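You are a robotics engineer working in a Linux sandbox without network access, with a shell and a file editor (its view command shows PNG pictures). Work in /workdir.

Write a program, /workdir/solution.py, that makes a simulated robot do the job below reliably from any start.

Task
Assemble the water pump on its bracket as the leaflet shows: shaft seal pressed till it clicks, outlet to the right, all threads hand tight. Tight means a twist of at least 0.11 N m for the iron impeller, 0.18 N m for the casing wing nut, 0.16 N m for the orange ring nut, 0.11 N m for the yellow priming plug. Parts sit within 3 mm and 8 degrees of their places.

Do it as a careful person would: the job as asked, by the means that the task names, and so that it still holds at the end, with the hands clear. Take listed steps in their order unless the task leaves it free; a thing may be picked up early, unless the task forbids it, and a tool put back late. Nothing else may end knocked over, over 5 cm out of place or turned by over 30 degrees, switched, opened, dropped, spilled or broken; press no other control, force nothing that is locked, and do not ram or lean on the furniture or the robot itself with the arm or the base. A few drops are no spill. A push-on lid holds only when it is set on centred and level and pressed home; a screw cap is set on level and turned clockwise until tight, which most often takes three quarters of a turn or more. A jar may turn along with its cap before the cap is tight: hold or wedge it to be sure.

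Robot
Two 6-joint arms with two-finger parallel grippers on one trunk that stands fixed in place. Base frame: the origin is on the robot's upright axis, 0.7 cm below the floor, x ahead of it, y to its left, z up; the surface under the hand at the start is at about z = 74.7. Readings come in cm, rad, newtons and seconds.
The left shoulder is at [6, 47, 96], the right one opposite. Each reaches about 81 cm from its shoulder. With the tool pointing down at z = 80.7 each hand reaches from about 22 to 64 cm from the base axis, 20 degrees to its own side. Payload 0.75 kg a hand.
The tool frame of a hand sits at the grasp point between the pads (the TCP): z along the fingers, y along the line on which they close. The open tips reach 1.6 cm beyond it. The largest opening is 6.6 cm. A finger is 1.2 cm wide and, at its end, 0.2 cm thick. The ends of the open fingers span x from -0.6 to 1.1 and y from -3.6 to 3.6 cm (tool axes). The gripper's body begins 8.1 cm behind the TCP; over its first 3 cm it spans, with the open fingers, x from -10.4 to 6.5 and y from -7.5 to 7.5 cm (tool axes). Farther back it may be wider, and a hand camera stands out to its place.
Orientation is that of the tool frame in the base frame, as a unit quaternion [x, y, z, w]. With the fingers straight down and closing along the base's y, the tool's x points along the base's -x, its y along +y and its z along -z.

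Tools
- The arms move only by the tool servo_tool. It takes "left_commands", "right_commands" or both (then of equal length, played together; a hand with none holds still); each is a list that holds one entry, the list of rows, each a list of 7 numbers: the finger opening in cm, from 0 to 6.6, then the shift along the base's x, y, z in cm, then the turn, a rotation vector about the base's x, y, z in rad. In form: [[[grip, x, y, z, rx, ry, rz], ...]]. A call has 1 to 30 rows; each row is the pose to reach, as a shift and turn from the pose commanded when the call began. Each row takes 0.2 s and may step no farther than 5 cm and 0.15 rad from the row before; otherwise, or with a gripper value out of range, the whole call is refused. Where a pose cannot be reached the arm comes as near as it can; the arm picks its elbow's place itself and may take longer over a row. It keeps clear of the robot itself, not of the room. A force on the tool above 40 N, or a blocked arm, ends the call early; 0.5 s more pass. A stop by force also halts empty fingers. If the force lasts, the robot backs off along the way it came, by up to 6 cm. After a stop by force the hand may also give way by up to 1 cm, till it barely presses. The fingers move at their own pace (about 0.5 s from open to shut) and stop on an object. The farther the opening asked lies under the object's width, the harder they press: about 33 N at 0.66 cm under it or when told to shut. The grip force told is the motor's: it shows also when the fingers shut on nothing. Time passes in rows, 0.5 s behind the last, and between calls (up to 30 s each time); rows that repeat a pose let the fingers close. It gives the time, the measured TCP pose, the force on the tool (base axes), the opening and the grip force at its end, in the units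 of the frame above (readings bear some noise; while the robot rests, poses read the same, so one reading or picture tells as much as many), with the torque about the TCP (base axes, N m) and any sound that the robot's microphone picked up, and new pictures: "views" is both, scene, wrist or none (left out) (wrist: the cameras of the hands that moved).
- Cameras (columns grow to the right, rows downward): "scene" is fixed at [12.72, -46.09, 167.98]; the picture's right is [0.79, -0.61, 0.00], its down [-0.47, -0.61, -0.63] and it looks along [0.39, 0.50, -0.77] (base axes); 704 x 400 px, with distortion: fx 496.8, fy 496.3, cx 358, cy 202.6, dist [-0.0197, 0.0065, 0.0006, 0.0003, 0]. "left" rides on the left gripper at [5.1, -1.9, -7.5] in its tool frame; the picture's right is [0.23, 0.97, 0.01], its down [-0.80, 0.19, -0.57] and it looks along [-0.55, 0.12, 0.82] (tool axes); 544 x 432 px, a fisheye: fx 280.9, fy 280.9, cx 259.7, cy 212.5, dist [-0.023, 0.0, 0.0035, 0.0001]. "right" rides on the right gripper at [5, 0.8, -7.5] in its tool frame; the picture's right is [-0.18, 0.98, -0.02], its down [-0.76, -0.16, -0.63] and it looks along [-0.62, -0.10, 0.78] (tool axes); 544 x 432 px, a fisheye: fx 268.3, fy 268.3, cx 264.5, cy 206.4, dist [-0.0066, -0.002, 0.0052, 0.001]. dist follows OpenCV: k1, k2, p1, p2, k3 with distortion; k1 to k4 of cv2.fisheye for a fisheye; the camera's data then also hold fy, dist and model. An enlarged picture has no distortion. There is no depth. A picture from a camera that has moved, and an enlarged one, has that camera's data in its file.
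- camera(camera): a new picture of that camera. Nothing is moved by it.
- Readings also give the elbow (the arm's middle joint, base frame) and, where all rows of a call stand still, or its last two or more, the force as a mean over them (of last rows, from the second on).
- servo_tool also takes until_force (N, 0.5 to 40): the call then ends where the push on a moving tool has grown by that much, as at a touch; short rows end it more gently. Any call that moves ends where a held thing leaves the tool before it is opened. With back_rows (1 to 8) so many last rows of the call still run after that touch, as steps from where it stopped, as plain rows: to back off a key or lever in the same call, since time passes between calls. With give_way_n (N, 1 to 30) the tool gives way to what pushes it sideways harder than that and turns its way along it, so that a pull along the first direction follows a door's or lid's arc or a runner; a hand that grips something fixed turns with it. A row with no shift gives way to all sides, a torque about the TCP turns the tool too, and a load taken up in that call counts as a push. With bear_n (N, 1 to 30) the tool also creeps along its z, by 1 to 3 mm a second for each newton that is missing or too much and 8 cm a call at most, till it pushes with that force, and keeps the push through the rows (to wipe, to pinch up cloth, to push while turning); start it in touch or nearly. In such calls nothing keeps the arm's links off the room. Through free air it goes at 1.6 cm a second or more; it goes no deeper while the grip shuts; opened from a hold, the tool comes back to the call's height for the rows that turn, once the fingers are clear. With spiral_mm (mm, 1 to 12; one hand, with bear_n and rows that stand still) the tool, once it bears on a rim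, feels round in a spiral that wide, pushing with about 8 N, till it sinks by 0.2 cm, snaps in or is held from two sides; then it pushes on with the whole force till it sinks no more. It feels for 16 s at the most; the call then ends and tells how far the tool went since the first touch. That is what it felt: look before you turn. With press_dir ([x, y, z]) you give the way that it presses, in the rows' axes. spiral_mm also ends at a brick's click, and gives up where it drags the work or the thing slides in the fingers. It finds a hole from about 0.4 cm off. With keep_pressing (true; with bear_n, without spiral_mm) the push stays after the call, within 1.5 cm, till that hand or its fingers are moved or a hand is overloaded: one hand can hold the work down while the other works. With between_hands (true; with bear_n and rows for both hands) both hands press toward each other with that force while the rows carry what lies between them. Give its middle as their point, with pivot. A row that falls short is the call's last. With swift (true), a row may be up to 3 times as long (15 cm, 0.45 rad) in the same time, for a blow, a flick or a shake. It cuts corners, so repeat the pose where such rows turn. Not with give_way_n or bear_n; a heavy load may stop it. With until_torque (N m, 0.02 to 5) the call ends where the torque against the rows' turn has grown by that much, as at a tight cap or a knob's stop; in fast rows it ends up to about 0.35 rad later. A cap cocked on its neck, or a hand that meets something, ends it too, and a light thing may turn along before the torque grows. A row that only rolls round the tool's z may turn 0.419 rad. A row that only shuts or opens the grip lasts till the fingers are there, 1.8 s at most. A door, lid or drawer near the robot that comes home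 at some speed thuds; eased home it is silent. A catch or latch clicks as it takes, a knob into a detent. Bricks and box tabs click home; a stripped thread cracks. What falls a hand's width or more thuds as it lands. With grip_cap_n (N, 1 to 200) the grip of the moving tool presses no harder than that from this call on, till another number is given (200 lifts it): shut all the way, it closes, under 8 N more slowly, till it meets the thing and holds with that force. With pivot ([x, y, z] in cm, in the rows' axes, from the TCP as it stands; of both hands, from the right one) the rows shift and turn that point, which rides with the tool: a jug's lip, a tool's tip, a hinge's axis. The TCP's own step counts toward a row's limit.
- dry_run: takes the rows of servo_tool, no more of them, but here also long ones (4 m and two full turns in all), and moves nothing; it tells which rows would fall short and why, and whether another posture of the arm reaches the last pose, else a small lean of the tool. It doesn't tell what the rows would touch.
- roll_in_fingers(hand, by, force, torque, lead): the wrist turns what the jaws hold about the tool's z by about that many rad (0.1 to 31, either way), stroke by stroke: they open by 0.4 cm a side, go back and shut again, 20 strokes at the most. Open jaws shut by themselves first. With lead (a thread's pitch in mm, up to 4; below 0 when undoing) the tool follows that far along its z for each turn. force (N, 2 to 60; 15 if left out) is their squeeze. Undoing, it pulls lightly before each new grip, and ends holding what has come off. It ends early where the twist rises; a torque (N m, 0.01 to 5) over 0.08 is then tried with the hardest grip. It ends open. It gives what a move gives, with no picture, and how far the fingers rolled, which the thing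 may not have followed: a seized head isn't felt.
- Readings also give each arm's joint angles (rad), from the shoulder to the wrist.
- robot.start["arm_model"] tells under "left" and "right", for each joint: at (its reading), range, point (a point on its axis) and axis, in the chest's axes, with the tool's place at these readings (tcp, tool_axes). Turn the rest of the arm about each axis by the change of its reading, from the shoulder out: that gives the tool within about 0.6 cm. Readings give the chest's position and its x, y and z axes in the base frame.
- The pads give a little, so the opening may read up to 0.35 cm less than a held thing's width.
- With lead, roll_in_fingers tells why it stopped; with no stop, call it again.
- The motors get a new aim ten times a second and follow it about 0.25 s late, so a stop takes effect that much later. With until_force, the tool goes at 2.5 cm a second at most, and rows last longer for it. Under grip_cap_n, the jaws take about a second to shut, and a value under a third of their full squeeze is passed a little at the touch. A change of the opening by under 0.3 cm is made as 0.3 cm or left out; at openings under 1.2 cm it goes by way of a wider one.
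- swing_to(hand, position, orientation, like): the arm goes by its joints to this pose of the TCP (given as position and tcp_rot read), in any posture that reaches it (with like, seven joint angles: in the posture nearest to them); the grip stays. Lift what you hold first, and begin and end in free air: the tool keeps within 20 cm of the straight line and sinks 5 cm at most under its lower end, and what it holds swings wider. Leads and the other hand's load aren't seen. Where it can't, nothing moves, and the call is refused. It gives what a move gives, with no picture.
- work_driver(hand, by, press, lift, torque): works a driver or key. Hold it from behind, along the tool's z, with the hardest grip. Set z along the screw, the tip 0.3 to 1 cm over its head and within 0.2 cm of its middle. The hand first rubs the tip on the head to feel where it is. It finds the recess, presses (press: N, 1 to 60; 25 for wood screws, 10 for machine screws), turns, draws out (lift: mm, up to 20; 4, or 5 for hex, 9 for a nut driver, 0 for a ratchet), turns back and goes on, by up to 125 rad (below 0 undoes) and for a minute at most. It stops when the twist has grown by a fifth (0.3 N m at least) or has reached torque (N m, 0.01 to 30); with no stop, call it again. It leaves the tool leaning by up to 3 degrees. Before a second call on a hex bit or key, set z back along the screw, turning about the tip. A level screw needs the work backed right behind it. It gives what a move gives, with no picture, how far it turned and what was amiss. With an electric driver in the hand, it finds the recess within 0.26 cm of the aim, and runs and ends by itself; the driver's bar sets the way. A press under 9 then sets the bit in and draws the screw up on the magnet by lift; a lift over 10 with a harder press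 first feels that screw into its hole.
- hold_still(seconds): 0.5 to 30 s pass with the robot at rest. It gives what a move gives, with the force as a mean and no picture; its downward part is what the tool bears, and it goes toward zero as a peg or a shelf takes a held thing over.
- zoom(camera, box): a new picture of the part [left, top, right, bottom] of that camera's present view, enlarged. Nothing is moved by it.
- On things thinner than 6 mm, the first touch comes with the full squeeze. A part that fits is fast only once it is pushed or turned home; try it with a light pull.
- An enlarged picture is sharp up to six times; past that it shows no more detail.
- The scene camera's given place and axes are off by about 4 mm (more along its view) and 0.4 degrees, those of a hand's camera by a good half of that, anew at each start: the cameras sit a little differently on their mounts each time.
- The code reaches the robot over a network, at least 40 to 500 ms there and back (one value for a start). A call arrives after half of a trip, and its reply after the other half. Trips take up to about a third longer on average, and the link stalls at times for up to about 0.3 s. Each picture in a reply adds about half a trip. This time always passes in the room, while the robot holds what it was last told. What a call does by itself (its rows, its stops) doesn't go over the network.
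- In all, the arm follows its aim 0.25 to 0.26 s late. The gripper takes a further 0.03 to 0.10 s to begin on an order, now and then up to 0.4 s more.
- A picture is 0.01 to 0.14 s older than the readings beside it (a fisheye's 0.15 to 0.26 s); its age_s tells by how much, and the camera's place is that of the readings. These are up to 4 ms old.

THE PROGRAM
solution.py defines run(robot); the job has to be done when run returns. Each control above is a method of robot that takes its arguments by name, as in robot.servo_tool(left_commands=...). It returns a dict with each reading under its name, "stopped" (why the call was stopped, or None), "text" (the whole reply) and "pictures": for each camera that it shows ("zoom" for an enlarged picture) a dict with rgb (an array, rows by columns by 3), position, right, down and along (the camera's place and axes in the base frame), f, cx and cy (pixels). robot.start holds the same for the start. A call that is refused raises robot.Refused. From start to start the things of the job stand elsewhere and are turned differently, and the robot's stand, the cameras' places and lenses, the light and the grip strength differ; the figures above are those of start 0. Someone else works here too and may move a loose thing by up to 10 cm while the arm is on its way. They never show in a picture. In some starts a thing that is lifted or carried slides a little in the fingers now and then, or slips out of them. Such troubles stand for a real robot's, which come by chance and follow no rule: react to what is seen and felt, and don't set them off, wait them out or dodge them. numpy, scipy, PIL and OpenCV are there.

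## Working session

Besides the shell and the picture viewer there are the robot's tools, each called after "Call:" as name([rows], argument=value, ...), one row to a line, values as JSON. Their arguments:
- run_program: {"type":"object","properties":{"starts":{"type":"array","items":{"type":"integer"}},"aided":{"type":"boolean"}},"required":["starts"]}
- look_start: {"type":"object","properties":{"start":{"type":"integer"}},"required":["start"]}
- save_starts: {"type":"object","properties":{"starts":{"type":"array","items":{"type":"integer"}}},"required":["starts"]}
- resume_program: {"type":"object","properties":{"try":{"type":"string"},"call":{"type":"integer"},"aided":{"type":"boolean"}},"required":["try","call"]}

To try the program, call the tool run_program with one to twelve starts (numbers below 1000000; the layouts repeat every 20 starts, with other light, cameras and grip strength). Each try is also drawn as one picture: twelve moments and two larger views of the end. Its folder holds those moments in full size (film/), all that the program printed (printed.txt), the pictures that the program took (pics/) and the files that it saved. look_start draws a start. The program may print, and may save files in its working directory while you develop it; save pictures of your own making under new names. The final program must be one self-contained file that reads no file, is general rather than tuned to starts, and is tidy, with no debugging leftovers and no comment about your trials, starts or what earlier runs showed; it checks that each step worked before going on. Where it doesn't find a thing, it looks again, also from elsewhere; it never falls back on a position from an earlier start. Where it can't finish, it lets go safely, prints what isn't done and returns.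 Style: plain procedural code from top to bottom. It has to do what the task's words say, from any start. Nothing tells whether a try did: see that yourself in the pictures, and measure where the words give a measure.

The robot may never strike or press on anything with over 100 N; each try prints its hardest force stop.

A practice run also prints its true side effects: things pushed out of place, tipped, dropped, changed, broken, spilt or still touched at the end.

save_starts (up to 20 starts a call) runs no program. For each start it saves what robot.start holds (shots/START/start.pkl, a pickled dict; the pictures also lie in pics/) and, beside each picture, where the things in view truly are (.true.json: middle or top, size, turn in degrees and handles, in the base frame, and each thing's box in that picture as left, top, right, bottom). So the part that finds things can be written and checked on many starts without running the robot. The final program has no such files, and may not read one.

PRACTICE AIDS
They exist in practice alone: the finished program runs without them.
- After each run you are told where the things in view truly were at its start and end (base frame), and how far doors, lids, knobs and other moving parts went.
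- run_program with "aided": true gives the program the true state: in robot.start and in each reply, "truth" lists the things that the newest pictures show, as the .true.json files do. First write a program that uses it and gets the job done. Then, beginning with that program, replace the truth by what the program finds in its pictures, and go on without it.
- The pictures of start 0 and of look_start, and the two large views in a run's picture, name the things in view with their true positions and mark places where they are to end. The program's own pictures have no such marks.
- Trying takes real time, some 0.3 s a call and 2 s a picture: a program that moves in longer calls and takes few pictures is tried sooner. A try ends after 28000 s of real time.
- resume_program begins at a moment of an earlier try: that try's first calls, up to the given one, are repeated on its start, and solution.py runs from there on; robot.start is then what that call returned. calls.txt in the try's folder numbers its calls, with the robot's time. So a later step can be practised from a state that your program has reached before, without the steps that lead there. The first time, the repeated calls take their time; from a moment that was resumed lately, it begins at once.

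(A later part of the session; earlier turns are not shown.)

```bash
cd /workdir/dev; cat src/35_find.py src/38_search.py
```

```text
# ---------------------------------------------------------------- finding things on the bench

CELL = 0.15
MAP_X, MAP_Y = 18 + CELL * np.arange(468), -66 + CELL * np.arange(852)


# per kind: its colour as tone() gives it, its circles as radius and height, and the tilts at which it can lie (degrees)
LOOKS = {
    "bracket": ((0, 0, 0), [(5.5, 3.2), (4.2, 3.5)], [], 0.5),
    "casing": ((-0.41, 0.5, -0.47), [(4.9, 3.7), (1.58, 6.73)], [30, 100, 150], 0.55),
    "diffuser": ((0.01, -0.01, 0.19), [(4.1, 3.1), (1.19, 4.97)], [20, 90, 147], 0.5),
    "gasket": ((0.06, -0.06, -0.7), [(4.6, 0.2), (5.2, 0.2)], [8], 0.55),
    "impeller": ((0.02, 0.04, -0.5), [(3.35, 0.3), (0.88, 2.5)], [15, 155], 0.57),
    "ring nut": ((0.34, -0.44, -0.16), [(2.55, 2), (1.27, 2.1)], [180, 15, 90], 0.55),
    "neck ring": ((0.53, -0.13, -0.38), [(1.6, 0.55), (2.22, 0.55)], [15], 0.6),
    "hose tail": ((-0.02, 0.06, -0.17), [(1.97, 0.3), (0.85, 4.38), (1.15, 4.3)], [180, 20, 100], 0.6),
    "valve": ((0.08, -0.08, -0.72), [(1.98, 1), (0.75, 2.2)], [180, 20, 50, 135], 0.6),
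    "washer": ((-0.2, -0.36, 0.04), [(0.68, 0.2), (1.1, 0.2)], [25], 0.6),
    "seal": ((0.08, -0.05, -0.76), [(1.22, 1.16), (0.62, 1.16)], [180, 25, 90], 0.58),
    "plug": ((0.16, -0.71, -0.16), [(1.1, 1.1)], [90, 63, 120, 180], 0.4),
    "shim": ((0.16, -0.42, -0.08), [(1.115, 0.15), (0.615, 0.15)], [25], 0.56),
    "wing nut": ((0.12, -0.23, -0.5), [(0.6, 0.8), (0.315, 0.87)], [180, 36, 98], 0.43),
}


def tone(view, rgb):
    """Red and blue against green, and brightness, as logarithms and against the colour of the bracket."""
    return np.log(rgb + np.float32(8)) @ np.float32([[1, 0, 0], [-1, -1, 1], [0, 1, 0]]) - ARM[view["camera"]]["cast"]


def laid_flat(view):
    """The picture laid onto the bench and weighted: its edges' direction (two channels) and strength, its tone, and 1."""
    if "flat" in view:
        return view["flat"]
    ground = np.stack(np.broadcast_arrays(MAP_X[1::3, None], MAP_Y[1::3], ROOM["bench"]), -1)
    coarse = np.dstack([project(view, ground), np.clip(2.5 * unit(view["pose"][:3, 3] - ground)[..., 2] - 1.05, 0, 1)])
    columns, rows, steep = cv2.split(cv2.resize(coarse.astype(np.float32), None, fx=3, fy=3))
    flat, colour = (cv2.remap(image, columns, rows, cv2.INTER_LINEAR, borderMode=cv2.BORDER_REPLICATE)
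                    for image in (softened(dict(view)), tone(view, view["rgb"])))
    dx, dy = cv2.Scharr(flat, -1, 0, 1) / 32, cv2.Scharr(flat, -1, 1, 0) / 32
    even, odd = (cv2.transform(term, np.ones((1, 3))) for term in (dx * dx - dy * dy, 2 * dx * dy))
    power = np.hypot(even, odd) + 0.05 ** 2
    weight = 100 * cv2.remap(ARM[view["camera"]]["clear"], columns, rows, cv2.INTER_NEAREST) * steep
    channels = cv2.merge([even / power, odd / power, 1 - 0.05 ** 2 / power, *cv2.split(colour), np.ones_like(power)])
    left, top, width, height = cv2.boundingRect((weight > 0).astype(np.uint8))
    flat = np.clip(np.round(channels * weight[..., None]), -127, 127)[top:top + height + 1, left:left + width + 1]
    return view.setdefault("flat", (flat.astype(np.int8), (left, top)))


def layer_of(views, height):
    """The mean of the views' channels, each moved to where it shows things of that height over the bench."""
    total = np.zeros((len(MAP_X), len(MAP_Y), 7), np.int16)
    for view in views:
        channels, corner = laid_flat(view)
        eye = view["pose"][:3, 3] - [MAP_X[0], MAP_Y[0], ROOM["bench"]]
        share = height / eye[2]
        if share < 0.7:
            warp = np.c_[np.eye(2) * (1 - share), np.multiply(corner, 1 - share) + share * eye[1::-1] / CELL]
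            total += cv2.warpAffine(channels.astype(np.int16), warp, total.shape[1::-1])
    return np.moveaxis(total / (total[..., 6:] + np.float32(20)), 2, 0).astype(np.float16)


def smoothed(channel, width):
    return cv2.GaussianBlur(channel.astype(np.float32), (0, 0), width / CELL)


def roundness(layer, radius):
    """For each cell, how well the layer's edges run round it at that radius."""
    reach = int(1.1 * radius / CELL) + 3
    x, y = np.mgrid[-reach:reach + 1, -reach:reach + 1] * CELL
    band = np.exp(-0.5 * ((np.hypot(x, y) - radius) / (0.07 + 0.015 * radius)) ** 2)
    return np.maximum(0, sum(cv2.filter2D(channel.astype(np.float32), -1, band * wave(2 * np.arctan2(y, x)) / band.sum())
                             for channel, wave in zip(layer, (np.cos, np.sin))))


def lumpiness(layer, radius):
    """For each cell, how many more edges of mixed directions the layer has within that radius than farther out."""
    inner, outer = (smoothed(layer[2], width) - np.hypot(smoothed(layer[0], width), smoothed(layer[1], width))
                    for width in (0.5 * radius, 1.2 * radius))
    return np.maximum(0, inner - outer)


def colour_misfit(kind, tones):
    colour = np.float32(LOOKS[kind][0])
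    spread = np.float32([0.06, 0.2 if kind in ("shim", "wing nut") else 0.08, 0.2]) + 0.2 * abs(colour)
    return np.sum(((tones - colour) / spread) ** 2, -1)


def likely_places(kind, layer_at, upright, count):
    """Where the middle of a thing of the kind may be, the likeliest place first."""
    circles, shape = np.multiply(LOOKS[kind][1], ROOM["size"]), solid(kind)
    feet = np.array([0] if kind == "bracket" else [0, 0.5, 1, 1.75])
    radius = norm(shape["high"] - shape["low"]) / 3
    if upright:
        scores = [np.prod([roundness(layer_at(round(4 * (foot + z))), r) for r, z in circles], 0) ** (1 / len(circles))
                  for foot in feet]
    else:
        scores = [lumpiness(layer_at(round(4 * (foot + 0.6 * radius))), radius) for foot in feet[:3]]
    match = np.exp(-0.5 * colour_misfit(kind, np.dstack(layer_at(round(4 * circles[0, 1]) + 1)[3:6])))
    best = np.max(scores, 0) * (0.05 + smoothed(match, radius / 2)) ** (0.3 if upright else 0.8)
    cells = np.argwhere(best == ndimage.maximum_filter(best, 15))
    return [np.array([MAP_X[i], MAP_Y[j], ROOM["bench"] + feet[np.argmax([score[i, j] for score in scores])] + shape["high"][2] / 2])
            for i, j in cells[np.argsort(-best[tuple(cells.T)])[:count]]]


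def views_of(point, radius, views, count=5):
    """Cuttings around the point from the views that show it best, the best one last."""
    chosen = []
    for view in views:
        column, row = project(view, point).astype(int)
        offset = view["pose"][:3, 3] - point
        if in_picture(view, point) and ARM[view["camera"]]["clear"][row, column]:
            half = int(1.3 * radius * view["f"] / norm(offset)) + 16
            left, top = max(column - half, 0), max(row - half, 0)
            cutting = dict(view, rgb=view["rgb"][top:row + half, left:column + half], cx=view["cx"] - left, cy=view["cy"] - top)
            free = radius > 4 or in_sight(point[None], view["pose"][:3, 3], assembly())[0]
            chosen.append((free + offset[2] / norm(offset) ** 2.5, cutting))
    return [cutting for _, cutting in sorted(chosen, key=itemgetter(0))[-count:]]


def colour_of(kind, pose, views, screens=()):
    """The median tone that the views show on the solid."""
    samples = [np.zeros((1, 3))]
    for view in views:
        points = skin_of(kind, pose)
        points = points[in_picture(view, points)]
        points = points[in_sight(points, view["pose"][:3, 3], [(kind, pose), *screens, *hands_in(view)])]
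        columns, rows = project(view, points).round().astype(int).T
        samples.append(tone(view, view["rgb"][rows, columns]))
    return np.median(np.vstack(samples), axis=0).astype(np.float32)


def ways_to_lie(kind, tilts, middle):
    """Poses with those tilts, in every direction that makes a difference, around the middle."""
    winged = kind in ("wing nut", "plug")
    turns = np.arange(0, np.pi, np.pi / 8) if winged else np.arange(0, 2 * np.pi, np.pi / 15) if kind == "casing" else [0]
    poses = np.vstack([
        spin(1, np.radians(tilt)) @ spin(2, turns) if tilt % 180 == 0 else
        (spin(2, np.arange(12) * np.pi / 6)[:, None] @ spin(1, np.radians(tilt)) @ spin(2, turns[::4])).reshape(-1, 4, 4)
        for tilt in tilts])
    return frame(shift=middle) @ poses @ frame(shift=-middle_of(kind, np.eye(4)))


def recognise(kind, guesses, views, reach, screens):
    """The best pose near the guesses, and how much better than a doubtful likeness the thing there is (in shape and colour)."""
    pose, support = locate(kind, guesses, views, reach, 0.2, screens)
    return pose, support - LOOKS[kind][3] - 0.01 * colour_misfit(kind, colour_of(kind, pose, views))


def raised_edges(views):
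    """Points on edges above the bench: each view's edges take the height at which the other views agree most."""
    rays = []
    for number, view in enumerate(views):
        channels, corner = laid_flat(view)
        cells = np.argwhere((channels[..., 6] > 30) & (channels[..., 2] > 0.55 * channels[..., 6]))[::2]
        eye, ground = view["pose"][:3, 3] - [MAP_X[0], MAP_Y[0], ROOM["bench"]], cells + corner[::-1]
        direction = unit(channels[tuple(cells.T)][:, :2].astype(float))
        rays.append(np.c_[ground, (eye[:2] / CELL - ground) / eye[2], direction, np.full(len(cells), number)].astype(np.float32))
    ground, slope, direction, number = np.split(np.vstack(rays), [2, 4, 6], axis=1)
    best, heights = np.full(len(ground), 0.25), np.zeros((len(ground), 1))
    for height in np.arange(0, 12, 0.35, dtype=np.float32):
        rows, columns = np.round(ground + height * slope).astype(int).T
        even, odd, share = layer_of(views, height)[[0, 1, 6]][:, rows, columns].astype(np.float32)
        seen = 0.2 * share / (1.001 - share)
        score = ((even * direction[:, 0] + odd * direction[:, 1]) * (seen + 0.2) - 0.8) / (seen + 0.5) * (1 - 0.015 * height)
        heights[score > best] = height
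        best = np.maximum(best, score)
    voxel = np.array([0.45, 0.45, 0.7])
    cells = np.round(np.c_[(ground + heights * slope) * CELL, heights + 0.1] / voxel)
    cells, votes = np.unique(np.unique(np.c_[cells, number][cells[:, 2] > 0], axis=0)[:, :3], axis=0, return_counts=True)
    return cells[votes >= 3] * voxel + [MAP_X[0], MAP_Y[0], ROOM["bench"] - 0.2]


def map_obstacles():
    """Keep what stands on the bench and is no part of the kit, as columns of points."""
    bench, points = ROOM["bench"], ROOM["edges"]
    for kind, pose in standing():
        points = points[distance_to(kind, pose, points) > (1.5 if kind in ("bracket", "casing") else 0.9)]
    points = points[KDTree(points).query(points, 4)[0][:, -1] < 1.2]
    tall = ROOM["spots"][ROOM["spots"][:, 2] > bench + 10]
    tall = tall[KDTree(tall).query(tall, 3)[0][:, -1] < 6]
    points = np.vstack([points, *(tall + 2 * step for step in np.vstack([np.eye(3), -np.eye(3)]))])
    points = np.vstack([points[points[:, 2] > bench + drop] - drop * UP for drop in np.arange(0.5, 10, 0.7)])
    ROOM["obstacles"] = KDTree(points[norm((points - BODY["bracket"]["pose"][:3, 3])[:, :2], axis=1) > 7.5])


def measure_bracket(place):
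    """Set the bracket's pose and the kit's size, and bring both arms and both cameras' colours to agree on it."""
    guesses = frame(np.outer(np.arange(-1, 1.01, 0.08), UP), place * [1, 1, 0] + (ROOM["bench"] + 3.25) * UP)
    pose, support = locate("bracket", guesses, views_of(place, 10, ROOM["views"]), [0.4, 0.4, 0.4])
    if support < 0.4:
        raise Setback("the bracket is not in sight")
    BODY["bracket"] = dict(kind="bracket", pose=pose, hand=None, mounted=True)
    views = {hand: [] for hand in HANDS}
    for hand in HANDS:
        for angle in heading(hand, place) + np.array([-1.1, 0, 1.1]):
            views[hand].append(look_at(pose[:3, 3] + 1.5 * UP, 8, [hand], np.array([-np.cos(angle), -np.sin(angle), 1.3])))
            ROOM["views"].append(snapshot(hand))
    for _ in range(3):
        moves, _, growths = zip(*(fit([("bracket", pose)], views[hand], [0.01, 0.01, 0.03, 0.3, 0.3, 0.3], blurs=(6, 3, 1.5, 1),
                                      growth=0.03) for hand in HANDS))
        seen = np.array(moves) @ pose
        pose = nudged(pose, twist_between(pose, seen).mean(0))
        ROOM["size"] *= 1 + np.mean(growths)
    BODY["bracket"]["pose"] = frame(UP * yaw_of(pose), pose[:3, 3])
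    for hand, own in zip(HANDS, seen):
        ARM[hand]["cast"] = colour_of("bracket", own, views[hand])
        ARM[hand]["base"] = shifted(ARM[hand]["base"], (pose - own)[:3, 3])
        say(hand, 'reg', twist_between(own, BODY["bracket"]["pose"]) * [57, 57, 57, 10, 10, 10], np.array(growths) * 100)
    for view in ROOM["views"]:
        view.pop("flat", None)


def radius_of(kind):
    return norm(solid(kind)["high"] - solid(kind)["low"]) / 2.4


def usual_tilts(kind):
    return LOOKS[kind][2][:2] if kind == "plug" else [0]


def inspect(name, pose):
    """Look closely at what may be the part; if it is, note its pose."""
    kind = kind_of(name)
    middle = middle_of(kind, pose)
    view = look_at(middle, radius_of(kind) + 1.2)
    guesses = np.concatenate([[pose], ways_to_lie(kind, usual_tilts(kind), middle)[:30 * (kind != "casing")]])
    pose, likeness = recognise(kind, guesses, [view], [0.7, 0.7, 0.25], standing(name))
    say('inspect', name, pose[:3, 3] - UP * ROOM['bench'], 'tilt', np.degrees(tilt_of(pose)), likeness); show('inspect', view, [(kind, pose)], standing(name))
    if likeness > -0.06:
        BODY[name] = dict(kind=kind, pose=pose, hand=None, mounted=False)
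    return likeness > -0.06


def kind_of(name):
    return name.rstrip(" 123")


def search(name, views, layer_at, thorough):
    """Go through the places where the views may show the part until a close look bears one out."""
    kind, tried, doubtful = kind_of(name), [], []
    tilts = sorted({*usual_tilts(kind), *LOOKS[kind][2] * thorough})
    orders = [False, True] if kind in ("wing nut", "plug") else [True, False][:1 + thorough]
    places = np.stack([likely_places(kind, layer_at, upright, 40) for upright in orders], 1).reshape(-1, 3)

    def taken(place):
        return any(distance_to(other, pose, place) < 0.05 if other in ("bracket", "gasket") or thorough and radius_of(other) > 3
                   else norm((place - middle_of(other, pose)) * [1, 1, 0.5]) < solid(other)["high"][0] for other, pose in standing())

    for place in places:
        cuttings = views_of(place, radius_of(kind) + 1.5, views)
        if len(tried) >= 10 or not cuttings or taken(place) or any(norm(place - other) < 0.8 for other in tried):
            continue
        tried.append(place)
        pose, likeness = recognise(kind, ways_to_lie(kind, tilts, place), cuttings, [1.2, 1.2, 0.7], assembly())
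        if likeness > -0.06 and not taken(middle_of(kind, pose)):
            if likeness < 0.06:
                doubtful.append((-likeness, pose))
            elif inspect(name, pose):
                return True
    return any(inspect(name, pose) for _, pose in sorted(doubtful, key=itemgetter(0))[:3])


def layers_of(views):
    return lru_cache(10)(lambda quarters: layer_of(views, quarters / 4))


def take_stock():
    """Calibrate both arms on pictures of the bench, then find the bracket, the parts and the obstacles."""
    park("right")
    ROOM["views"] = views = survey("left") + survey("right")
    calibrate(views)
    ROOM["obstacles"] = KDTree(ROOM["spots"])
    measure_bracket(likely_places("bracket", layers_of(views), True, 1)[0])
    ROOM["edges"] = raised_edges(views)
    map_obstacles()
    layer_at = layers_of(views)
    for thorough in (False, True):
        for name in sorted(set(ORDER) - set(BODY), key=lambda name: (list(LOOKS).index(kind_of(name)), name)):
            search(name, views, layer_at, thorough)
    map_obstacles()
```

```bash
cd /workdir/dev; cat src/40_plan.py src/45_handle.py
```

```text
# ---------------------------------------------------------------- choosing grips

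ALL_ROUND = np.arange(24) * np.pi / 12
ENDWISE, CROSSWISE = np.array([0, np.pi]), np.array([QUARTER, -QUARTER])


def pinch(height, width, depth, floor, directions=ALL_ROUND, price=0.0, aside=0.0, tipped=0.0):
    """A way to hold a part: at that height and width, that deep between the fingers, which stay above the floor."""
    return dict(height=height, width=width, depth=depth, floor=floor, directions=directions, price=price, aside=aside, tipped=tipped)


PINCHES = {
    "seal": [pinch(0.7, 2.45, 0.4, 0.15)],
    "shim": [pinch(0.1, 2.23, 0.1, -0.01)],
    "impeller": [pinch(2.05, 1.92, 0.45, 1.48)],
    "gasket": [pinch(0.15, 0.6, 0.15, -0.01, aside=side) for side in (4.9, -4.9)],
    "diffuser": [pinch(4.2, 3.04, 0.6, 3.4)],
    "neck ring": [pinch(0.32, 4.48, 0.25, 0.04)],
    "casing": [pinch(5.7, 4.0, 0.8, 4.5)],
    "wing nut": [pinch(0.6, 1.2, 0.3, 0.15, np.add.outer(ENDWISE, np.radians([-15, 0, 15])).ravel()),
                 pinch(1.05, 2.85, 0.55, 0.2, CROSSWISE, 0.5), pinch(1.05, 2.85, 0.08, 0.2, CROSSWISE, 2.0)],
    "washer": [pinch(0.125, 2.2, 0.125, -0.01)],
    "plug": [pinch(2.25, 0.5, 0.5, 1.6, ENDWISE), pinch(2.5, 0.5, 0.3, 1.6, ENDWISE, 1.0), pinch(1.28, 2.25, 0.4, -1, price=2.0),
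             pinch(1.43, 2.85, 0.3, -1, ENDWISE, 3.0, tipped=QUARTER)],
    "valve": [pinch(1.7, 1.58, 0.45, 1.15)],
    "hose tail": [pinch(3.2, 2.4, 0.8, 0.6)],
    "ring nut": [pinch(1.1, 5.16, 0.6, 0.3)],
}


@cache
def grips_of(kind):
    """Tool poses in the part's own frame, the widths that they hold, and how poor they are."""
    size, found = ROOM["size"], []
    for way in PINCHES[kind]:
        direction, lean = combinations(way["directions"], np.r_[-3.1:-1.25:0.2, -1.2:1.25:0.1, 1.3:3.2:0.2])
        sine, cosine = abs(np.sin(lean)), np.maximum(np.cos(lean), 0)
        over = way["depth"] * cosine + 0.5 * sine - (way["height"] - way["floor"])
        back = np.maximum(over, 0) / (way["depth"] * cosine + 0.3 * sine + 1e-6)
        spot = TIP + np.c_[0.3 * back * np.sign(lean), np.full(len(lean), way["aside"] * size), way["depth"] * (back - 1)]
        tools = frame([way["tipped"], 0, 0], UP * way["height"] * size) @ leaning(0 * UP, direction, lean) @ frame(shift=-spot)
        points = gripper_points(way["width"] * size + 0.2)
        fits = (back < 1.05) & (distance_to(kind, np.eye(4), carry_points(tools, points[points[:, 2] > -4][::2])).min(1) > -0.02)
        found.append((tools[fits], np.full(fits.sum(), way["width"] * size), way["price"] + 0.5 * back[fits] ** 2))
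    return [np.concatenate(column) for column in zip(*found)]


def grip_costs(hand, kind, pose, lift=1.5):
    """For each grip on the part at that pose, how awkward it is there and that much higher, the things around it aside."""
    tools = pose @ grips_of(kind)[0]
    lowest = skin_of(kind, pose)[:, 2].min()
    corners = np.vstack([piece["corners"].reshape(-1, 3) for piece in SHAPES["gripper"]])
    fine = ((tools[:, 2, 2] < -0.3) & (abs(tools[:, 2, 1]) < 0.45)
            & (carry_points(tools, corners)[..., 2].min(1) > np.clip(lowest, ROOM["bench"], ROOM["bench"] + 1) + 0.5)
            & (carry_points(tools, TIP + [[0.5, 0, 0], [-0.5, 0, 0]])[..., 2].min(1) > lowest - 0.1))
    costs = np.full(len(tools), np.inf)
    costs[fine] = (np.maximum(strain(hand, tools[fine]), strain(hand, shifted(tools[fine], lift * UP)))
                   + 1.5 * np.arccos(-tools[fine, 2, 2].clip(-1)) ** 2 + 12 * tools[fine, 2, 1] ** 2)
    return costs


def free_spots(name):
    """Empty places on the bench that both hands reach."""
    spots = np.column_stack(combinations(np.arange(27, 43, 1.5), np.arange(-15, 15.1, 1.5), [ROOM["bench"] + 1]))
    merit = np.minimum(room_at(spots, name, 14) - radius_of(kind_of(name)), 7) - 0.2 * norm(spots[:, :2] - [33, 0], axis=1)
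    return spots[merit.argmax()] - UP


def resting_poses(name):
    """Poses in which the part can be set down on an empty place, to be taken anew."""
    kind, pose = BODY[name]["kind"], BODY[name]["pose"]
    lies = [frame(shift=-middle_of(kind, pose)) @ pose] * bool(tilt_of(pose) > 0.8) + [np.eye(4)] * (kind != "plug")
    return np.concatenate([frame(np.outer(ALL_ROUND[::2], UP), free_spots(name) - UP * skin_of(kind, lie)[:, 2].min()) @ lie
                           for lie in lies or [np.eye(4)]])


def plan_carry(name, seats):
    """The hand, the grip and the goal for the part's next move: a seat, or a stop on the bench on the way there."""
    kind, pose = BODY[name]["kind"], BODY[name]["pose"]
    tools, widths, prices = grips_of(kind)
    goals = np.concatenate([seats, resting_poses(name)])
    taking = np.array([grip_costs(hand, kind, pose) for hand in HANDS]) + prices
    giving = np.array([[grip_costs(hand, kind, goal, SEATS[kind][1] + 0.7) for hand in HANDS] for goal in goals])
    if kind in TIGHT:
        giving[:len(seats)] += sum(np.minimum(np.roll(giving[:len(seats)], back, 0), 4) for back in (1, 2, 3, 4)) / 4
    known = {}

    def cramped(place, grip):
        tool = place @ tools[grip]
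        key = (np.round(tool, 2) + 0.0).tobytes(), widths[grip]
        if key not in known:
            known[key] = price_of(crowding(shifted(tool, np.outer([0, 1.2, 2.5], UP)), widths[grip] + 0.8, name).max())
        return known[key]

    onward = np.zeros(len(goals))
    for stop in range(len(seats), len(goals)):
        onward[stop] = 3 + cheapest(giving[:len(seats)] + giving[stop] + prices, lambda seat, _, grip: cramped(seats[seat], grip), 12)[1]
    index, cost = cheapest(giving + taking + onward[:, None, None],
                           lambda goal, _, grip: cramped(pose, grip) + (cramped(pose, grip) < 20 and cramped(goals[goal], grip)), 3000)
    say('plan', name, index and (HANDS[index[1]], bool(index[0] < len(seats)), np.degrees(np.pi - tilt_of(np.array([pose, goals[index[0]]]) @ tools[index[2]]))), cost, 'checks', len(known))
    if cost > 40:
        raise Setback(f"no grip reaches the {name}")
    goal, side, grip = index
    return HANDS[side], grip, goals[goal], goal < len(seats)


# ---------------------------------------------------------------- taking and setting down

WINGED = ("wing nut", "plug")
STIFFNESS = np.array([43.0, 265, 600, 600, 600, 600])    # of the joints, in N m per rad


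def squeeze(hand, opening, force=200):
    return play(hand, [ARM[hand]["aim"]] * 2, opening, grip_cap_n=force)


def same_turn(kind, pose, like):
    """The pose turned about the part's own axis, as far as that changes nothing, to be nearest the other one."""
    turn = inv(pose) @ like
    angle = np.arctan2(turn[1, 0] - turn[0, 1], turn[0, 0] + turn[1, 1])
    return pose @ spin(2, angle - wrapped(angle, 2 * np.pi if kind == "casing" else np.pi if kind in WINGED else 1e-6))


def sight(hand, name, reach):
    """Measure anew where the part lies."""
    body = BODY[name]
    kind, old = body["kind"], body["pose"]
    view = close_up(hand, middle_of(kind, old), radius_of(kind) + reach + 0.2)
    guesses = turned(old, middle_of(kind, old), np.arange(-3, 5) * np.pi / 8 if kind in WINGED else 0.0)
    pose, likeness = recognise(kind, guesses, [view], [reach, reach, 0.12], standing(name))
    say('sight', name, twist_between(old, same_turn(kind, pose, old)) * [57, 57, 57, 10, 10, 10], likeness); show('sight', view, [(kind, pose)], standing(name))
    if likeness < -0.2:
        raise Setback(f"the {name} is not where it was")
    body["pose"] = same_turn(kind, pose, old)


def levelled(pose):
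    """The pose stood upright if it nearly is."""
    return frame(UP * yaw_of(pose), pose[:3, 3]) if tilt_of(pose) < 0.08 else pose


def depth_of(body, tool):
    """How far the finger tips are below the top of the part."""
    return skin_of(body["kind"], body["pose"])[:, 2].max() - carry_points(tool, TIP)[2]


def take(hand, name, grip):
    """Go to the part, grip it and lift it."""
    body = BODY[name]
    kind = body["kind"]
    tool, width, _ = (column[grip] for column in grips_of(kind))
    above = depth_of(body, body["pose"] @ tool) + 0.6
    travel(hand, raised(hand, levelled(body["pose"]) @ tool, above + 1.2), width + 1.0)
    for reach, height in ((0.8, above), (0.25, min(above, 0.45))):
        sight(hand, name, reach)
        goal = levelled(body["pose"]) @ tool
        sink(hand, shifted(goal, height * UP), 0.5)
        settle(hand, shifted(goal, height * UP), 0.08)
    thin = solid(kind)["high"][2] < 0.7
    left = sink(hand, shifted(goal, -0.15 * thin * UP), 0.2, 0.15)
    say('at grip', left, tip_miss(hand, goal) * 10)
    squeeze(hand, width - 0.25 if kind == "neck ring" else 0)
    say('gap', gap_of(hand), width, LINK['readings'][hand + '_gripper_force'])
    if not 0.3 * width < gap_of(hand) < width + 0.3:
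        raise Setback(f"the fingers have missed the {name}")
    body.update(hand=hand, held=inv(tool_pose(hand)) @ levelled(body["pose"]))
    rise(hand, 2.5)
    watch(hand)


def watch(hand, seat=None):
    """Measure how the part sits in the fingers and, given its seat, where that is from this posture."""
    body = load_of(hand)
    kind, pose = body["kind"], tool_pose(hand) @ body["held"]
    view = close_up(hand, np.vstack([skin_of(kind, pose), skin_of(kind, pose if seat is None else seat)]), 1.0)
    found, support = locate(kind, pose, [view], [0.3, 0.3, 0.3], 0.1, assembly())
    if support < LOOKS[kind][3] - 0.1:
        hinge = tool_pose(hand) @ frame(shift=TIP)
        guesses = hinge @ spin(1, np.arange(-0.6, 0.61, 0.15)) @ inv(hinge) @ pose
        found, support = locate(kind, guesses, [view], [0.8, 0.8, 0.8], 0.15, assembly(), 4)
    move, support, _ = fit([(kind, found)], [view], np.repeat([0.05, 0.1], 3), assembly(), (2, 1.2))
    found = same_turn(kind, move @ found, pose)
    change = twist_between(body['held'], inv(tool_pose(hand)) @ found) * [57, 57, 57, 10, 10, 10]; show('watch', view, [(kind, found)], assembly())
    body.update(pose=found, held=inv(tool_pose(hand)) @ found)
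    if seat is None or support < 0.25: say('watch', change, support)
    if support < 0.25:
        raise Setback(f"the {kind} is not in the fingers")
    if seat is None:
        return None
    sway, sure, _ = fit(assembly(), [view], np.repeat([0.001, 0.08], 3), [(kind, found)], (6, 3, 1.5))
    show('watch', view, [(k, sway @ p) for k, p in assembly()], [(kind, found)]); say('watch', change.round(1), support, 'sway', (twist_between(seat, sway @ seat)[3:] * 10).round(1), sure, 'off', (twist_between(sway @ seat, found) * [57, 57, 57, 10, 10, 10]).round(1))
    return sway @ seat


def let_go(hand):
    """Open the fingers a little. Returns the clockwise twist that they bore, by how far the wrist springs on."""
    body, before = load_of(hand), tool_pose(hand)
    if body:
        body.update(hand=None, pose=before @ body["held"])
    squeeze(hand, gap_of(hand) + 1.1)
    return -WRIST_STIFFNESS * twist_between(before, tool_pose(hand))[2]


def set_down(hand, goal):
    tool = goal @ inv(load_of(hand)["held"])
    travel(hand, raised(hand, tool, 1.2))
    sink(hand, shifted(tool, -0.3 * UP), 0.25, 0.2)
    let_go(hand)
    rise(hand, 3)


def insert(hand, seat, height, enough):
    """Lower the held part over its guide, which begins at that height above the seat, until it is low enough."""
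    body = load_of(hand)

    def tool_for(above):
        return shifted(seen, above * UP) @ inv(body["held"])

    seen = seat
    travel(hand, raised(hand, tool_for(0), height + 1.5))
    seen = watch(hand, seat)
    for attempt in range(10):
        follow(hand, joints_for(hand, tool_for(height + 0.7)), pace=1.0)
        sink(hand, tool_for(height + 0.3), 0.3)
        seen = shifted(watch(hand, seat), spin(2, 2.4 * attempt)[:3, 0] * 0.02 * max(attempt - 2, 0))
        settle(hand, tool_for(height + 0.15), 0.04, 10)
        say('aligned', (tip_miss(hand, tool_for(height)) * 10).round(1))
        if sink(hand, tool_for(max(height - 0.35, 0)), 0.12, steer=0.6) < 0.1:
            sink(hand, tool_for(-0.2), 0.25, steer=0.4)
        say('down', (tip_miss(hand, tool_for(0)) * 10).round(1), LINK['readings'][hand + '_contact_force'])
        seen = watch(hand, seat)
        height = (body["pose"] - seen)[2, 3]
        if height < enough:
            return
    raise Setback(f"the {body['kind']} does not go on")


def press_home(hand):
    """Bear down on the held part harder and harder until it is heard to snap in."""
    aim, joints, tip = ARM[hand]["aim"], joints_now(hand), frame(shift=TIP)
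    levers = twist_between(forward(hand, joints) @ tip, forward(hand, joints + 1e-4 * np.eye(6)) @ tip)[:, 5] / 1e-2
    for force in range(4, 45, 3):
        if snapped() or play(hand, [forward(hand, inverse(hand, aim) - force * levers / STIFFNESS)] * 3)["stopped"]:
            break
        say('press', LINK['readings'][hand + '_contact_force'])
    play(hand, aim)
    if not snapped():
        raise Setback("the seal has not clicked")


def snapped():
    return "snap" in LINK["heard"] or "click" in LINK["heard"]
```

```bash
cd /workdir/dev; cat src/50_screw.py src/60_job.py devtail.py e8.py offline.py ed.py
```

```text
# ---------------------------------------------------------------- threads

NOTCH = np.pi / 36    # strokes are planned in steps of this angle
WRIST_STIFFNESS = 10.0    # N m per rad
TIGHT = {"impeller": 0.11, "wing nut": 0.18, "plug": 0.11, "ring nut": 0.16}    # N m


def stroke_lengths(hand, name, place):
    """For each turn of the part at that place and each grip, through what angle the hand can turn it clockwise."""
    tools, widths, _ = grips_of(kind_of(name))
    poses = (frame(np.outer(NOTCH * np.arange(72), UP), place)[:, None] @ tools).reshape(-1, 4, 4)
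    _, first, same = np.unique(np.round(poses.reshape(-1, 16), 3) + 0.0, axis=0, return_index=True, return_inverse=True)
    fine = (strain(hand, shifted(poses[first], UP)) < 1.5) & (poses[first, 2, 2] < -0.45) & (abs(poses[first, 2, 1]) < 0.1)
    for width in set(widths):
        own = fine & (widths[first % len(tools)] == width)
        fine[own] = crowding(poses[first[own]], width + 1.0, name) < 0.75
    fine = fine[same].reshape(72, -1)
    return NOTCH * (np.cumprod([np.roll(fine, back, 0) for back in range(37)], 0).sum(0) - 1)


def screw_home(hand, name, grip, seat):
    """Turn the held part down its thread, stroke by stroke, until it is tight."""
    body, axis = BODY[name], seat[:3, 3]
    kind = body["kind"]
    tools, widths, prices = grips_of(kind)
    lengths = np.array([stroke_lengths(own, name, axis) for own in HANDS])
    merits = np.where(lengths > 0, lengths - 0.5 * prices - 2 * (np.pi - tilt_of(tools)) ** 2, -np.inf)
    say('strokes', np.degrees(lengths.max(2).max(1)), 'least', np.degrees(lengths.max(2).min(1)))
    tight = 0
    for _ in range(90):
        notch = round(yaw_of(body["pose"]) / NOTCH) % 72
        body["pose"] = frame(UP * yaw_of(body["pose"]), [*axis[:2], body["pose"][2, 3]])
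        if not body["hand"]:
            choices = merits[:, notch] + np.array([[own == hand] for own in HANDS])
            if choices.max() == -np.inf:
                raise Setback(f"no grip can turn the {name}")
            side, grip = np.unravel_index(choices.argmax(), choices.shape)
            hand = HANDS[side]
            regrip(hand, body, body["pose"] @ tools[grip], widths[grip])
        tool = shifted(body["pose"] @ inv(body["held"]), -0.2 * UP)
        angle = max(lengths[HANDS.index(hand), notch, grip], 0.2)
        follow(hand, joints_for(hand, turned(tool, axis, np.linspace(0, -angle, 30)[1:])), pace=1.0, trust=0.0)
        say('twist', hand, np.degrees(angle), 'lean', np.degrees(np.pi - tilt_of(tool)), 'err', (twist_between(turned(tool, axis, -angle), tool_pose(hand)) * [57, 57, 57, 10, 10, 10]).round(1), 'Fz', LINK['readings'][hand + '_contact_force'][2], 'Mz', LINK['readings'][hand + '_moment'][2], 'gap', gap_of(hand))
        twist = let_go(hand)
        if kind in WINGED:
            rise(hand, depth_of(body, tool_pose(hand)) + 0.8)
        sight(hand, name, 0.3)
        say('TORQUE', twist, 'height', body['pose'][2, 3] - axis[2], 'tilt', np.degrees(tilt_of(body['pose'])), near_truth(body))
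        tight = tight + 1 if twist > TIGHT[kind] else 0
        if tight == 2:
            return hand
    raise Setback(f"the {name} does not get tight")


def regrip(hand, body, goal, width):
    """Shut the fingers anew on a part that sits on its thread."""
    if norm(tip_miss(hand, goal)) > 4:
        travel(hand, raised(hand, goal, depth_of(body, goal) + 0.8), width + 1.0)
    else:
        start = tool_pose(hand)
        end = shifted(goal, max(-tip_miss(hand, goal)[2], 0.2) * UP)
        joints = np.linspace(inverse(hand, start), inverse(hand, end), 20)
        tips = np.linspace(carry_points(start, TIP), carry_points(end, TIP), 20)
        way = shifted(forward(hand, joints), tips - carry_points(forward(hand, joints), [TIP])[:, 0])
        follow(hand, joints_for(hand, way[1:]), width + 1.0, trust=0.6)
    sink(hand, shifted(goal, 0.1 * UP), 0.6)
    settle(hand, goal, 0.12, 4)
    squeeze(hand, 0)
    body.update(hand=hand, held=inv(goal) @ body["pose"])


# ---------------------------------------------------------------- the job

# per kind: height of its seat over the flange; how far above the seat it meets its guide; how far above it may come to rest
SEATS = {"seal": (0, 2.5, 0.6), "shim": (1.16, 1.34, 0.6), "impeller": (1.4, 1.14, 0.85), "gasket": (0, 0.4, 0.9),
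         "diffuser": (0, 2.8, 0.2), "neck ring": (3.2, 1.77, 0.5), "casing": (0.3, 5.7, 0.3), "wing nut": (4.6, 1.4, 1.15),
         "washer": (4.58, 0.1, 0.3), "plug": (3.75, 1.08, 0.85), "valve": (6.31, 0.72, 0.3), "hose tail": (7.33, 1.25, 0.3),
         "ring nut": (5.96, 4.03, 0.85)}


def seats_of(name):
    """The poses in which the part may end."""
    kind = kind_of(name)
    place = UP * SEATS[kind][0] + (PORT * [1, 1, 0] if kind in ("washer", "plug") else 0)
    if kind == "wing nut":
        place = carry_points(spin(2, STUD_ANGLES[int(name[-1]) - 1]), place + [STUD_CIRCLE, 0, 0])
    return BODY["bracket"]["pose"] @ frame(np.outer([0] if kind == "casing" else ALL_ROUND, UP), place * ROOM["size"])


def mount(hand, name, grip, seat):
    """Put the held part in its place, make it fast, and see that it sits there."""
    body = BODY[name]
    kind = body["kind"]
    insert(hand, seat, SEATS[kind][1] * ROOM["size"], SEATS[kind][2])
    if kind == "seal":
        press_home(hand)
    if kind in TIGHT:
        hand = screw_home(hand, name, grip, seat)
    else:
        let_go(hand)
    rise(hand, depth_of(body, tool_pose(hand)) + 2.5)
    sight(hand, name, 0.5)
    say('SEATED', name, (twist_between(seat, body['pose']) * [57, 57, 57, 10, 10, 10]).round(1), near_truth(body))
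    if norm((body["pose"] - seat)[:3, 3]) > 0.4 or tilt_of(body["pose"]) > 0.1:
        raise Setback(f"the {name} does not sit in its place")
    body.update(mounted=True, pose=frame(UP * yaw_of(body["pose"] if kind in WINGED else seat), seat[:3, 3]))


def back_off(name):
    """After a setback: lay down what is held, free both hands and look where the part is."""
    for hand in HANDS:
        body = load_of(hand)
        if body and gap_of(hand) > 0.15 and LINK["readings"][hand + "_gripper_force"] > 3:
            rise(hand, SEATS[body["kind"]][1] + 1)
            places = resting_poses(name)
            set_down(hand, places[np.argmin(strain(hand, places @ inv(body["held"])) + (places @ inv(body["held"]))[:, 2, 2])])
        elif tool_pose(hand)[2, 3] < ROOM["bench"] + 20:
            let_go(hand)
            rise(hand, 4)
    if name in BODY:
        inspect(name, BODY.pop(name)["pose"])


def find_again(name):
    """Go over the whole bench again for a part that is not where it was thought to be."""
    for hand in HANDS:
        park(hand)
    views = survey("left") + survey("right")
    layer_at = layers_of(views)
    if not (search(name, views, layer_at, False) or search(name, views, layer_at, True)):
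        raise Setback(f"the {name} is not to be seen")
    ROOM["edges"] = raised_edges(views)
    map_obstacles()


def install(name, attempts=8):
    for _ in range(attempts):
        try:
            if name not in BODY:
                find_again(name)
            hand, grip, goal, final = plan_carry(name, seats_of(name))
            take(hand, name, grip)
            if final:
                return mount(hand, name, grip, goal)
            set_down(hand, goal)
            inspect(name, BODY.pop(name)["pose"])
        except Setback as trouble:
            say('SETBACK', trouble)
            back_off(name)
    raise Setback(f"the {name} could not be mounted")


# ---------------------------------------------------------------- dev only
import pickle, time, traceback, sys, os, resource, copy
np.set_printoptions(precision=2, suppress=True, linewidth=170)
DEV = dict(n=0, t0=time.time(), log=None, truth={}, pics=0)
_command = command
def command(name, **arguments):
    reply = _command(name, **arguments)
    DEV['n'] += 1
    DEV['pics'] += len(reply.get('pictures') or {})
    if reply.get('truth'): DEV['truth'] = reply['truth']
    if DEV['log']:
        slim = {k: v for k, v in reply.items() if k != 'pictures'}
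        slim['pictures'] = {c: {a: b for a, b in p.items() if a != 'rgb'} for c, p in (reply.get('pictures') or {}).items()}
        pickle.dump((DEV['n'], name, arguments, slim), DEV['log']); DEV['log'].flush()
    return reply
def say(*a):
    line = ' '.join(f'{x:.2f}' if isinstance(x, float) else str(x) for x in a)
    if DEV.get('out'):
        DEV['out'].write(f"[{DEV['n']} c{time.process_time():.0f}] {line}\n"); DEV['out'].flush()
    else: print(line)
def pack(v):
    return dict({k: x for k, x in v.items() if k not in ('rgb', 'soft', 'energy', 'flat')}, jpg=cv2.imencode('.png', v['rgb'])[1])
def run(robot):
    DEV['log'] = open('log.pkl', 'wb'); DEV['out'] = open('out.txt', 'w'); DEV['truth'] = robot.start.get('truth')
    pickle.dump(robot.start, DEV['log'])
    try:
        experiment(robot)
    except BaseException:
        say(traceback.format_exc()); print(traceback.format_exc()[-400:])
    print(f"real {time.time()-DEV['t0']:.0f} cpu {time.process_time():.0f} pics {DEV['pics']} mem {resource.getrusage(0).ru_maxrss//1024}")

def draw(v, solids, screens=(), col=(255, 0, 255), im=None, count=1200):
    im = v['rgb'].copy() if im is None else im
    for p in visible_edges(solids, v, screens, count)[1]: cv2.circle(im, tuple((p * 16).round().astype(int)), 10, col, -1, cv2.LINE_AA, 4)
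    return im
KINDS={'brass shim':'shim','cream diffuser':'diffuser','red neck ring':'neck ring','check valve':'valve','grey hose tail':'hose tail','green plug washer':'washer','shaft seal':'seal','iron impeller':'impeller','orange ring nut':'ring nut','large casing gasket':'gasket','blue pump casing':'casing','casing wing nut':'wing nut','yellow priming plug':'plug'}

_as_view = as_view
def as_view(camera, picture): return dict(_as_view(camera, picture), n=DEV['n'])
def slim(v): return {k: x for k, x in v.items() if k not in ('rgb', 'soft', 'energy', 'flat')}
def show(tag, view, solids, screens=()):
    if DEV['log']:
        with open('shows.pkl', 'ab') as f: pickle.dump((tag, slim(view), solids, screens, ROOM['size']), f)
def dump(tag):
    R = dict(ROOM, views=[slim(v) for v in ROOM.get('views', [])])
    pickle.dump((ARM, R, BODY, DEV['n']), open(f"state_{DEV['n']}.pkl", 'wb')); say('STATE', tag)
def restore(robot, path):
    A, R, B, DEV['n'] = pickle.load(open(path, 'rb')); ARM.update(A); ROOM.update(R); BODY.clear(); BODY.update(B); LINK.update(robot=robot, readings=robot.start, heard="")
def tail(r): return ' | '.join(l[:130] for l in r['text'].split('\n') if (l.startswith(('heard', 'stopped', 'note')) or ':' not in l[:24]) and 'joints allow' not in l)
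def true_of(word): return [(t['centre'], t.get('turn'), t.get('size')) for t in (DEV['truth'] or []) if word in t['name']]
def near_truth(body):
    T = [t for t in (DEV['truth'] or []) if KINDS.get(t['name']) == body['kind']]
    t = min(T, key=lambda t: norm(body['pose'][:3, 3] - t['centre']), default=None)
    return (t['centre'], t.get('yaw'), t.get('tilt')) if t else ''
def experiment(robot):
    begin(robot)
    try: take_stock()
    finally: dump('stock')
    print('missing', set(ORDER) - set(BODY))
    skip = ['gasket'] + (['seal', 'shim', 'impeller'] if int(robot.start['left_position'][0] * 100) % 2 else [])
    for name in ORDER:
        if name in skip or name not in BODY: continue
        dump(name)
        if name == 'casing':
            for k in ORDER[6:]:
                if k[-1] not in '23': k = kind_of(k); SEATS[k] = (SEATS[k][0] - 0.3, SEATS[k][1] + 0.3 * (k in ('casing', 'wing nut')), SEATS[k][2] + 0.3 * (k == 'wing nut'))
        try: install(name, 3 if name == 'plug' else 2)
        except Exception:
            say(traceback.format_exc()[-300:]); print('FAILED', name)
            if name in ('casing', 'diffuser'): break

import glob, json
sys.path.insert(0, '/workdir/dev')
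from mont import mont
def unpack(v): return dict(v, rgb=cv2.imdecode(v['jpg'], 1))
def readlog(run):
    f = open(run + '/log.pkl', 'rb'); out = []
    while True:
        try: out.append(pickle.load(f))
        except Exception: return out
class Fake:
    def __init__(s, start): s.start = start
def truth_of(k):
    d = {}
    for c in ('scene', 'left', 'right'):
        for t in json.load(open(f'/workdir/shots/{k%20}/pics/000_{c}.true.json'))['things']: d[(t['name'], tuple(t['centre']))] = t
    return list(d.values())
def load_survey(k, n='010'):
    run=f'/workdir/runs/{n}_start{k}'; L=readlog(run); begin(Fake(L[0])); V=[unpack(v) for v in pickle.load(open(run+'/views.pkl','rb'))][:24]
    A,X,P,z=pickle.load(open(run+'/cal.pkl','rb')); [ARM[h].update(A[h]) for h in HANDS]; ROOM.update(bench=z,size=1.0,spots=X); BODY.clear()
    for v,(p,g,c) in zip(V,P): v.update(pose=p,grippers=g,clear=c)
    return V
STARTS=[0,101,102,103,106,108,111,113,115,116,118,119]
def plot(series, size=(480,360), title=''):
    im=np.full((size[1],size[0],3),255,np.uint8); P=np.vstack([np.c_[x,y] for x,y in series]); lo,hi=P.min(0),P.max(0)+1e-9
    for n,(x,y) in enumerate(series):
        p=((np.c_[x,y]-lo)/(hi-lo)*[size[0]-20,-(size[1]-40)]+[10,size[1]-15]).astype(np.int32); c=[(0,0,200),(200,0,0),(0,150,0),(0,0,0)][n%4]
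        cv2.polylines(im,[p],False,c,1,cv2.LINE_AA)
        for q in p: cv2.circle(im,tuple(map(int,q)),2,c,-1)
    cv2.putText(im,f'{title} x {lo[0]:.2f}..{hi[0]:.2f} y {lo[1]:.2f}..{hi[1]:.2f}',(5,14),0,.45,(0,0,0),1,cv2.LINE_AA); return im
def rundir(r): return sorted(glob.glob(f'/workdir/runs/{r}'))[-1]
def loadall(p):
    f = open(p, 'rb'); out = []
    while True:
        try: out.append(pickle.load(f))
        except Exception: return out
@cache
def picmap(run):
    ns = [x[0] for x in readlog(run)[1:] if x[3]['pictures']]
    files = sorted(glob.glob(run + '/pics/*.png'), key=lambda p: int(p.split('/')[-1].split('_')[0]))
    return dict(zip(ns, files[-len(ns):]))
def with_rgb(run, v):
    return dict(v, rgb=cv2.imread(picmap(run)[v['n']])[..., ::-1].copy())
def shows(run): return loadall(run + '/shows.pkl')
def load_state(run, n=None):
    S = sorted(glob.glob(run + '/state_*.pkl'), key=lambda p: int(p.split('_')[-1][:-4]))
    restore(Fake(pickle.load(open(run + '/log.pkl', 'rb'))), S[0] if n is None else f'{run}/state_{n}.pkl')
def tune(kind, make, x0, items, steps=(0.08, 0.04, 0.02), spread=(.02, .02, .02, .1, .1, .02)):
    """items: (view, pose, screens, size). coordinate search on the shape's numbers"""
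    def score(x):
        SHAPES[kind] = make(*x); solid.cache_clear(); s = []
        for v, p, scr, ROOM['size'] in items: s.append(fit([(kind, p)], [dict(v, grippers={})], spread, scr, (4, 2, 1.5))[1])
        return np.mean(s)
    for v, *_ in items: softened(v)
    x = np.array(x0, float); best = score(x); print('from', best)
    for st in steps:
        for _ in range(2):
            for i in range(len(x)):
                for sg in (1, -1):
                    y = x.copy(); y[i] += sg * st; s = score(y)
                    if s > best: x, best = y, s; break
    print(kind, x.round(3).tolist(), best); return x
def sub(path, old, new):
    import glob
    path = glob.glob(f'/workdir/dev/src/{path}*')[0] if path[0].isdigit() else '/workdir/dev/' + path
    s=open(path).read(); assert s.count(old)==1, (path, old, s.count(old)); open(path,'w').write(s.replace(old,new))
def put(text):
    """replace top-level functions by name"""
    import glob, re
    for block in re.split(r'\n\n\n(?=def |@)', text.strip()):
        name = re.search(r'def (\w+)', block).group(1)
        for path in sorted(glob.glob('/workdir/dev/src/*.py')):
            s = open(path).read()
            m = re.search(r'^(@cache\n)?def ' + name + r'\(.*?(?=\n\n\n|\n*\Z)', s, re.S | re.M)
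            if m: open(path, 'w').write(s[:m.start()] + block + s[m.end():]); last = path, block; break
        else:
            s = open(last[0]).read(); open(last[0], 'w').write(s.replace(last[1], last[1] + '\n\n\n' + block)); last = last[0], block
def cut(*names):
    import glob, re
    for name in names:
        for path in sorted(glob.glob('/workdir/dev/src/*.py')):
            s = open(path).read(); open(path, 'w').write(re.sub(r'\n\n\n(@cache\n)?def ' + name + r'\(.*?(?=\n\n\n|\n*\Z)', '', s, flags=re.S))
```

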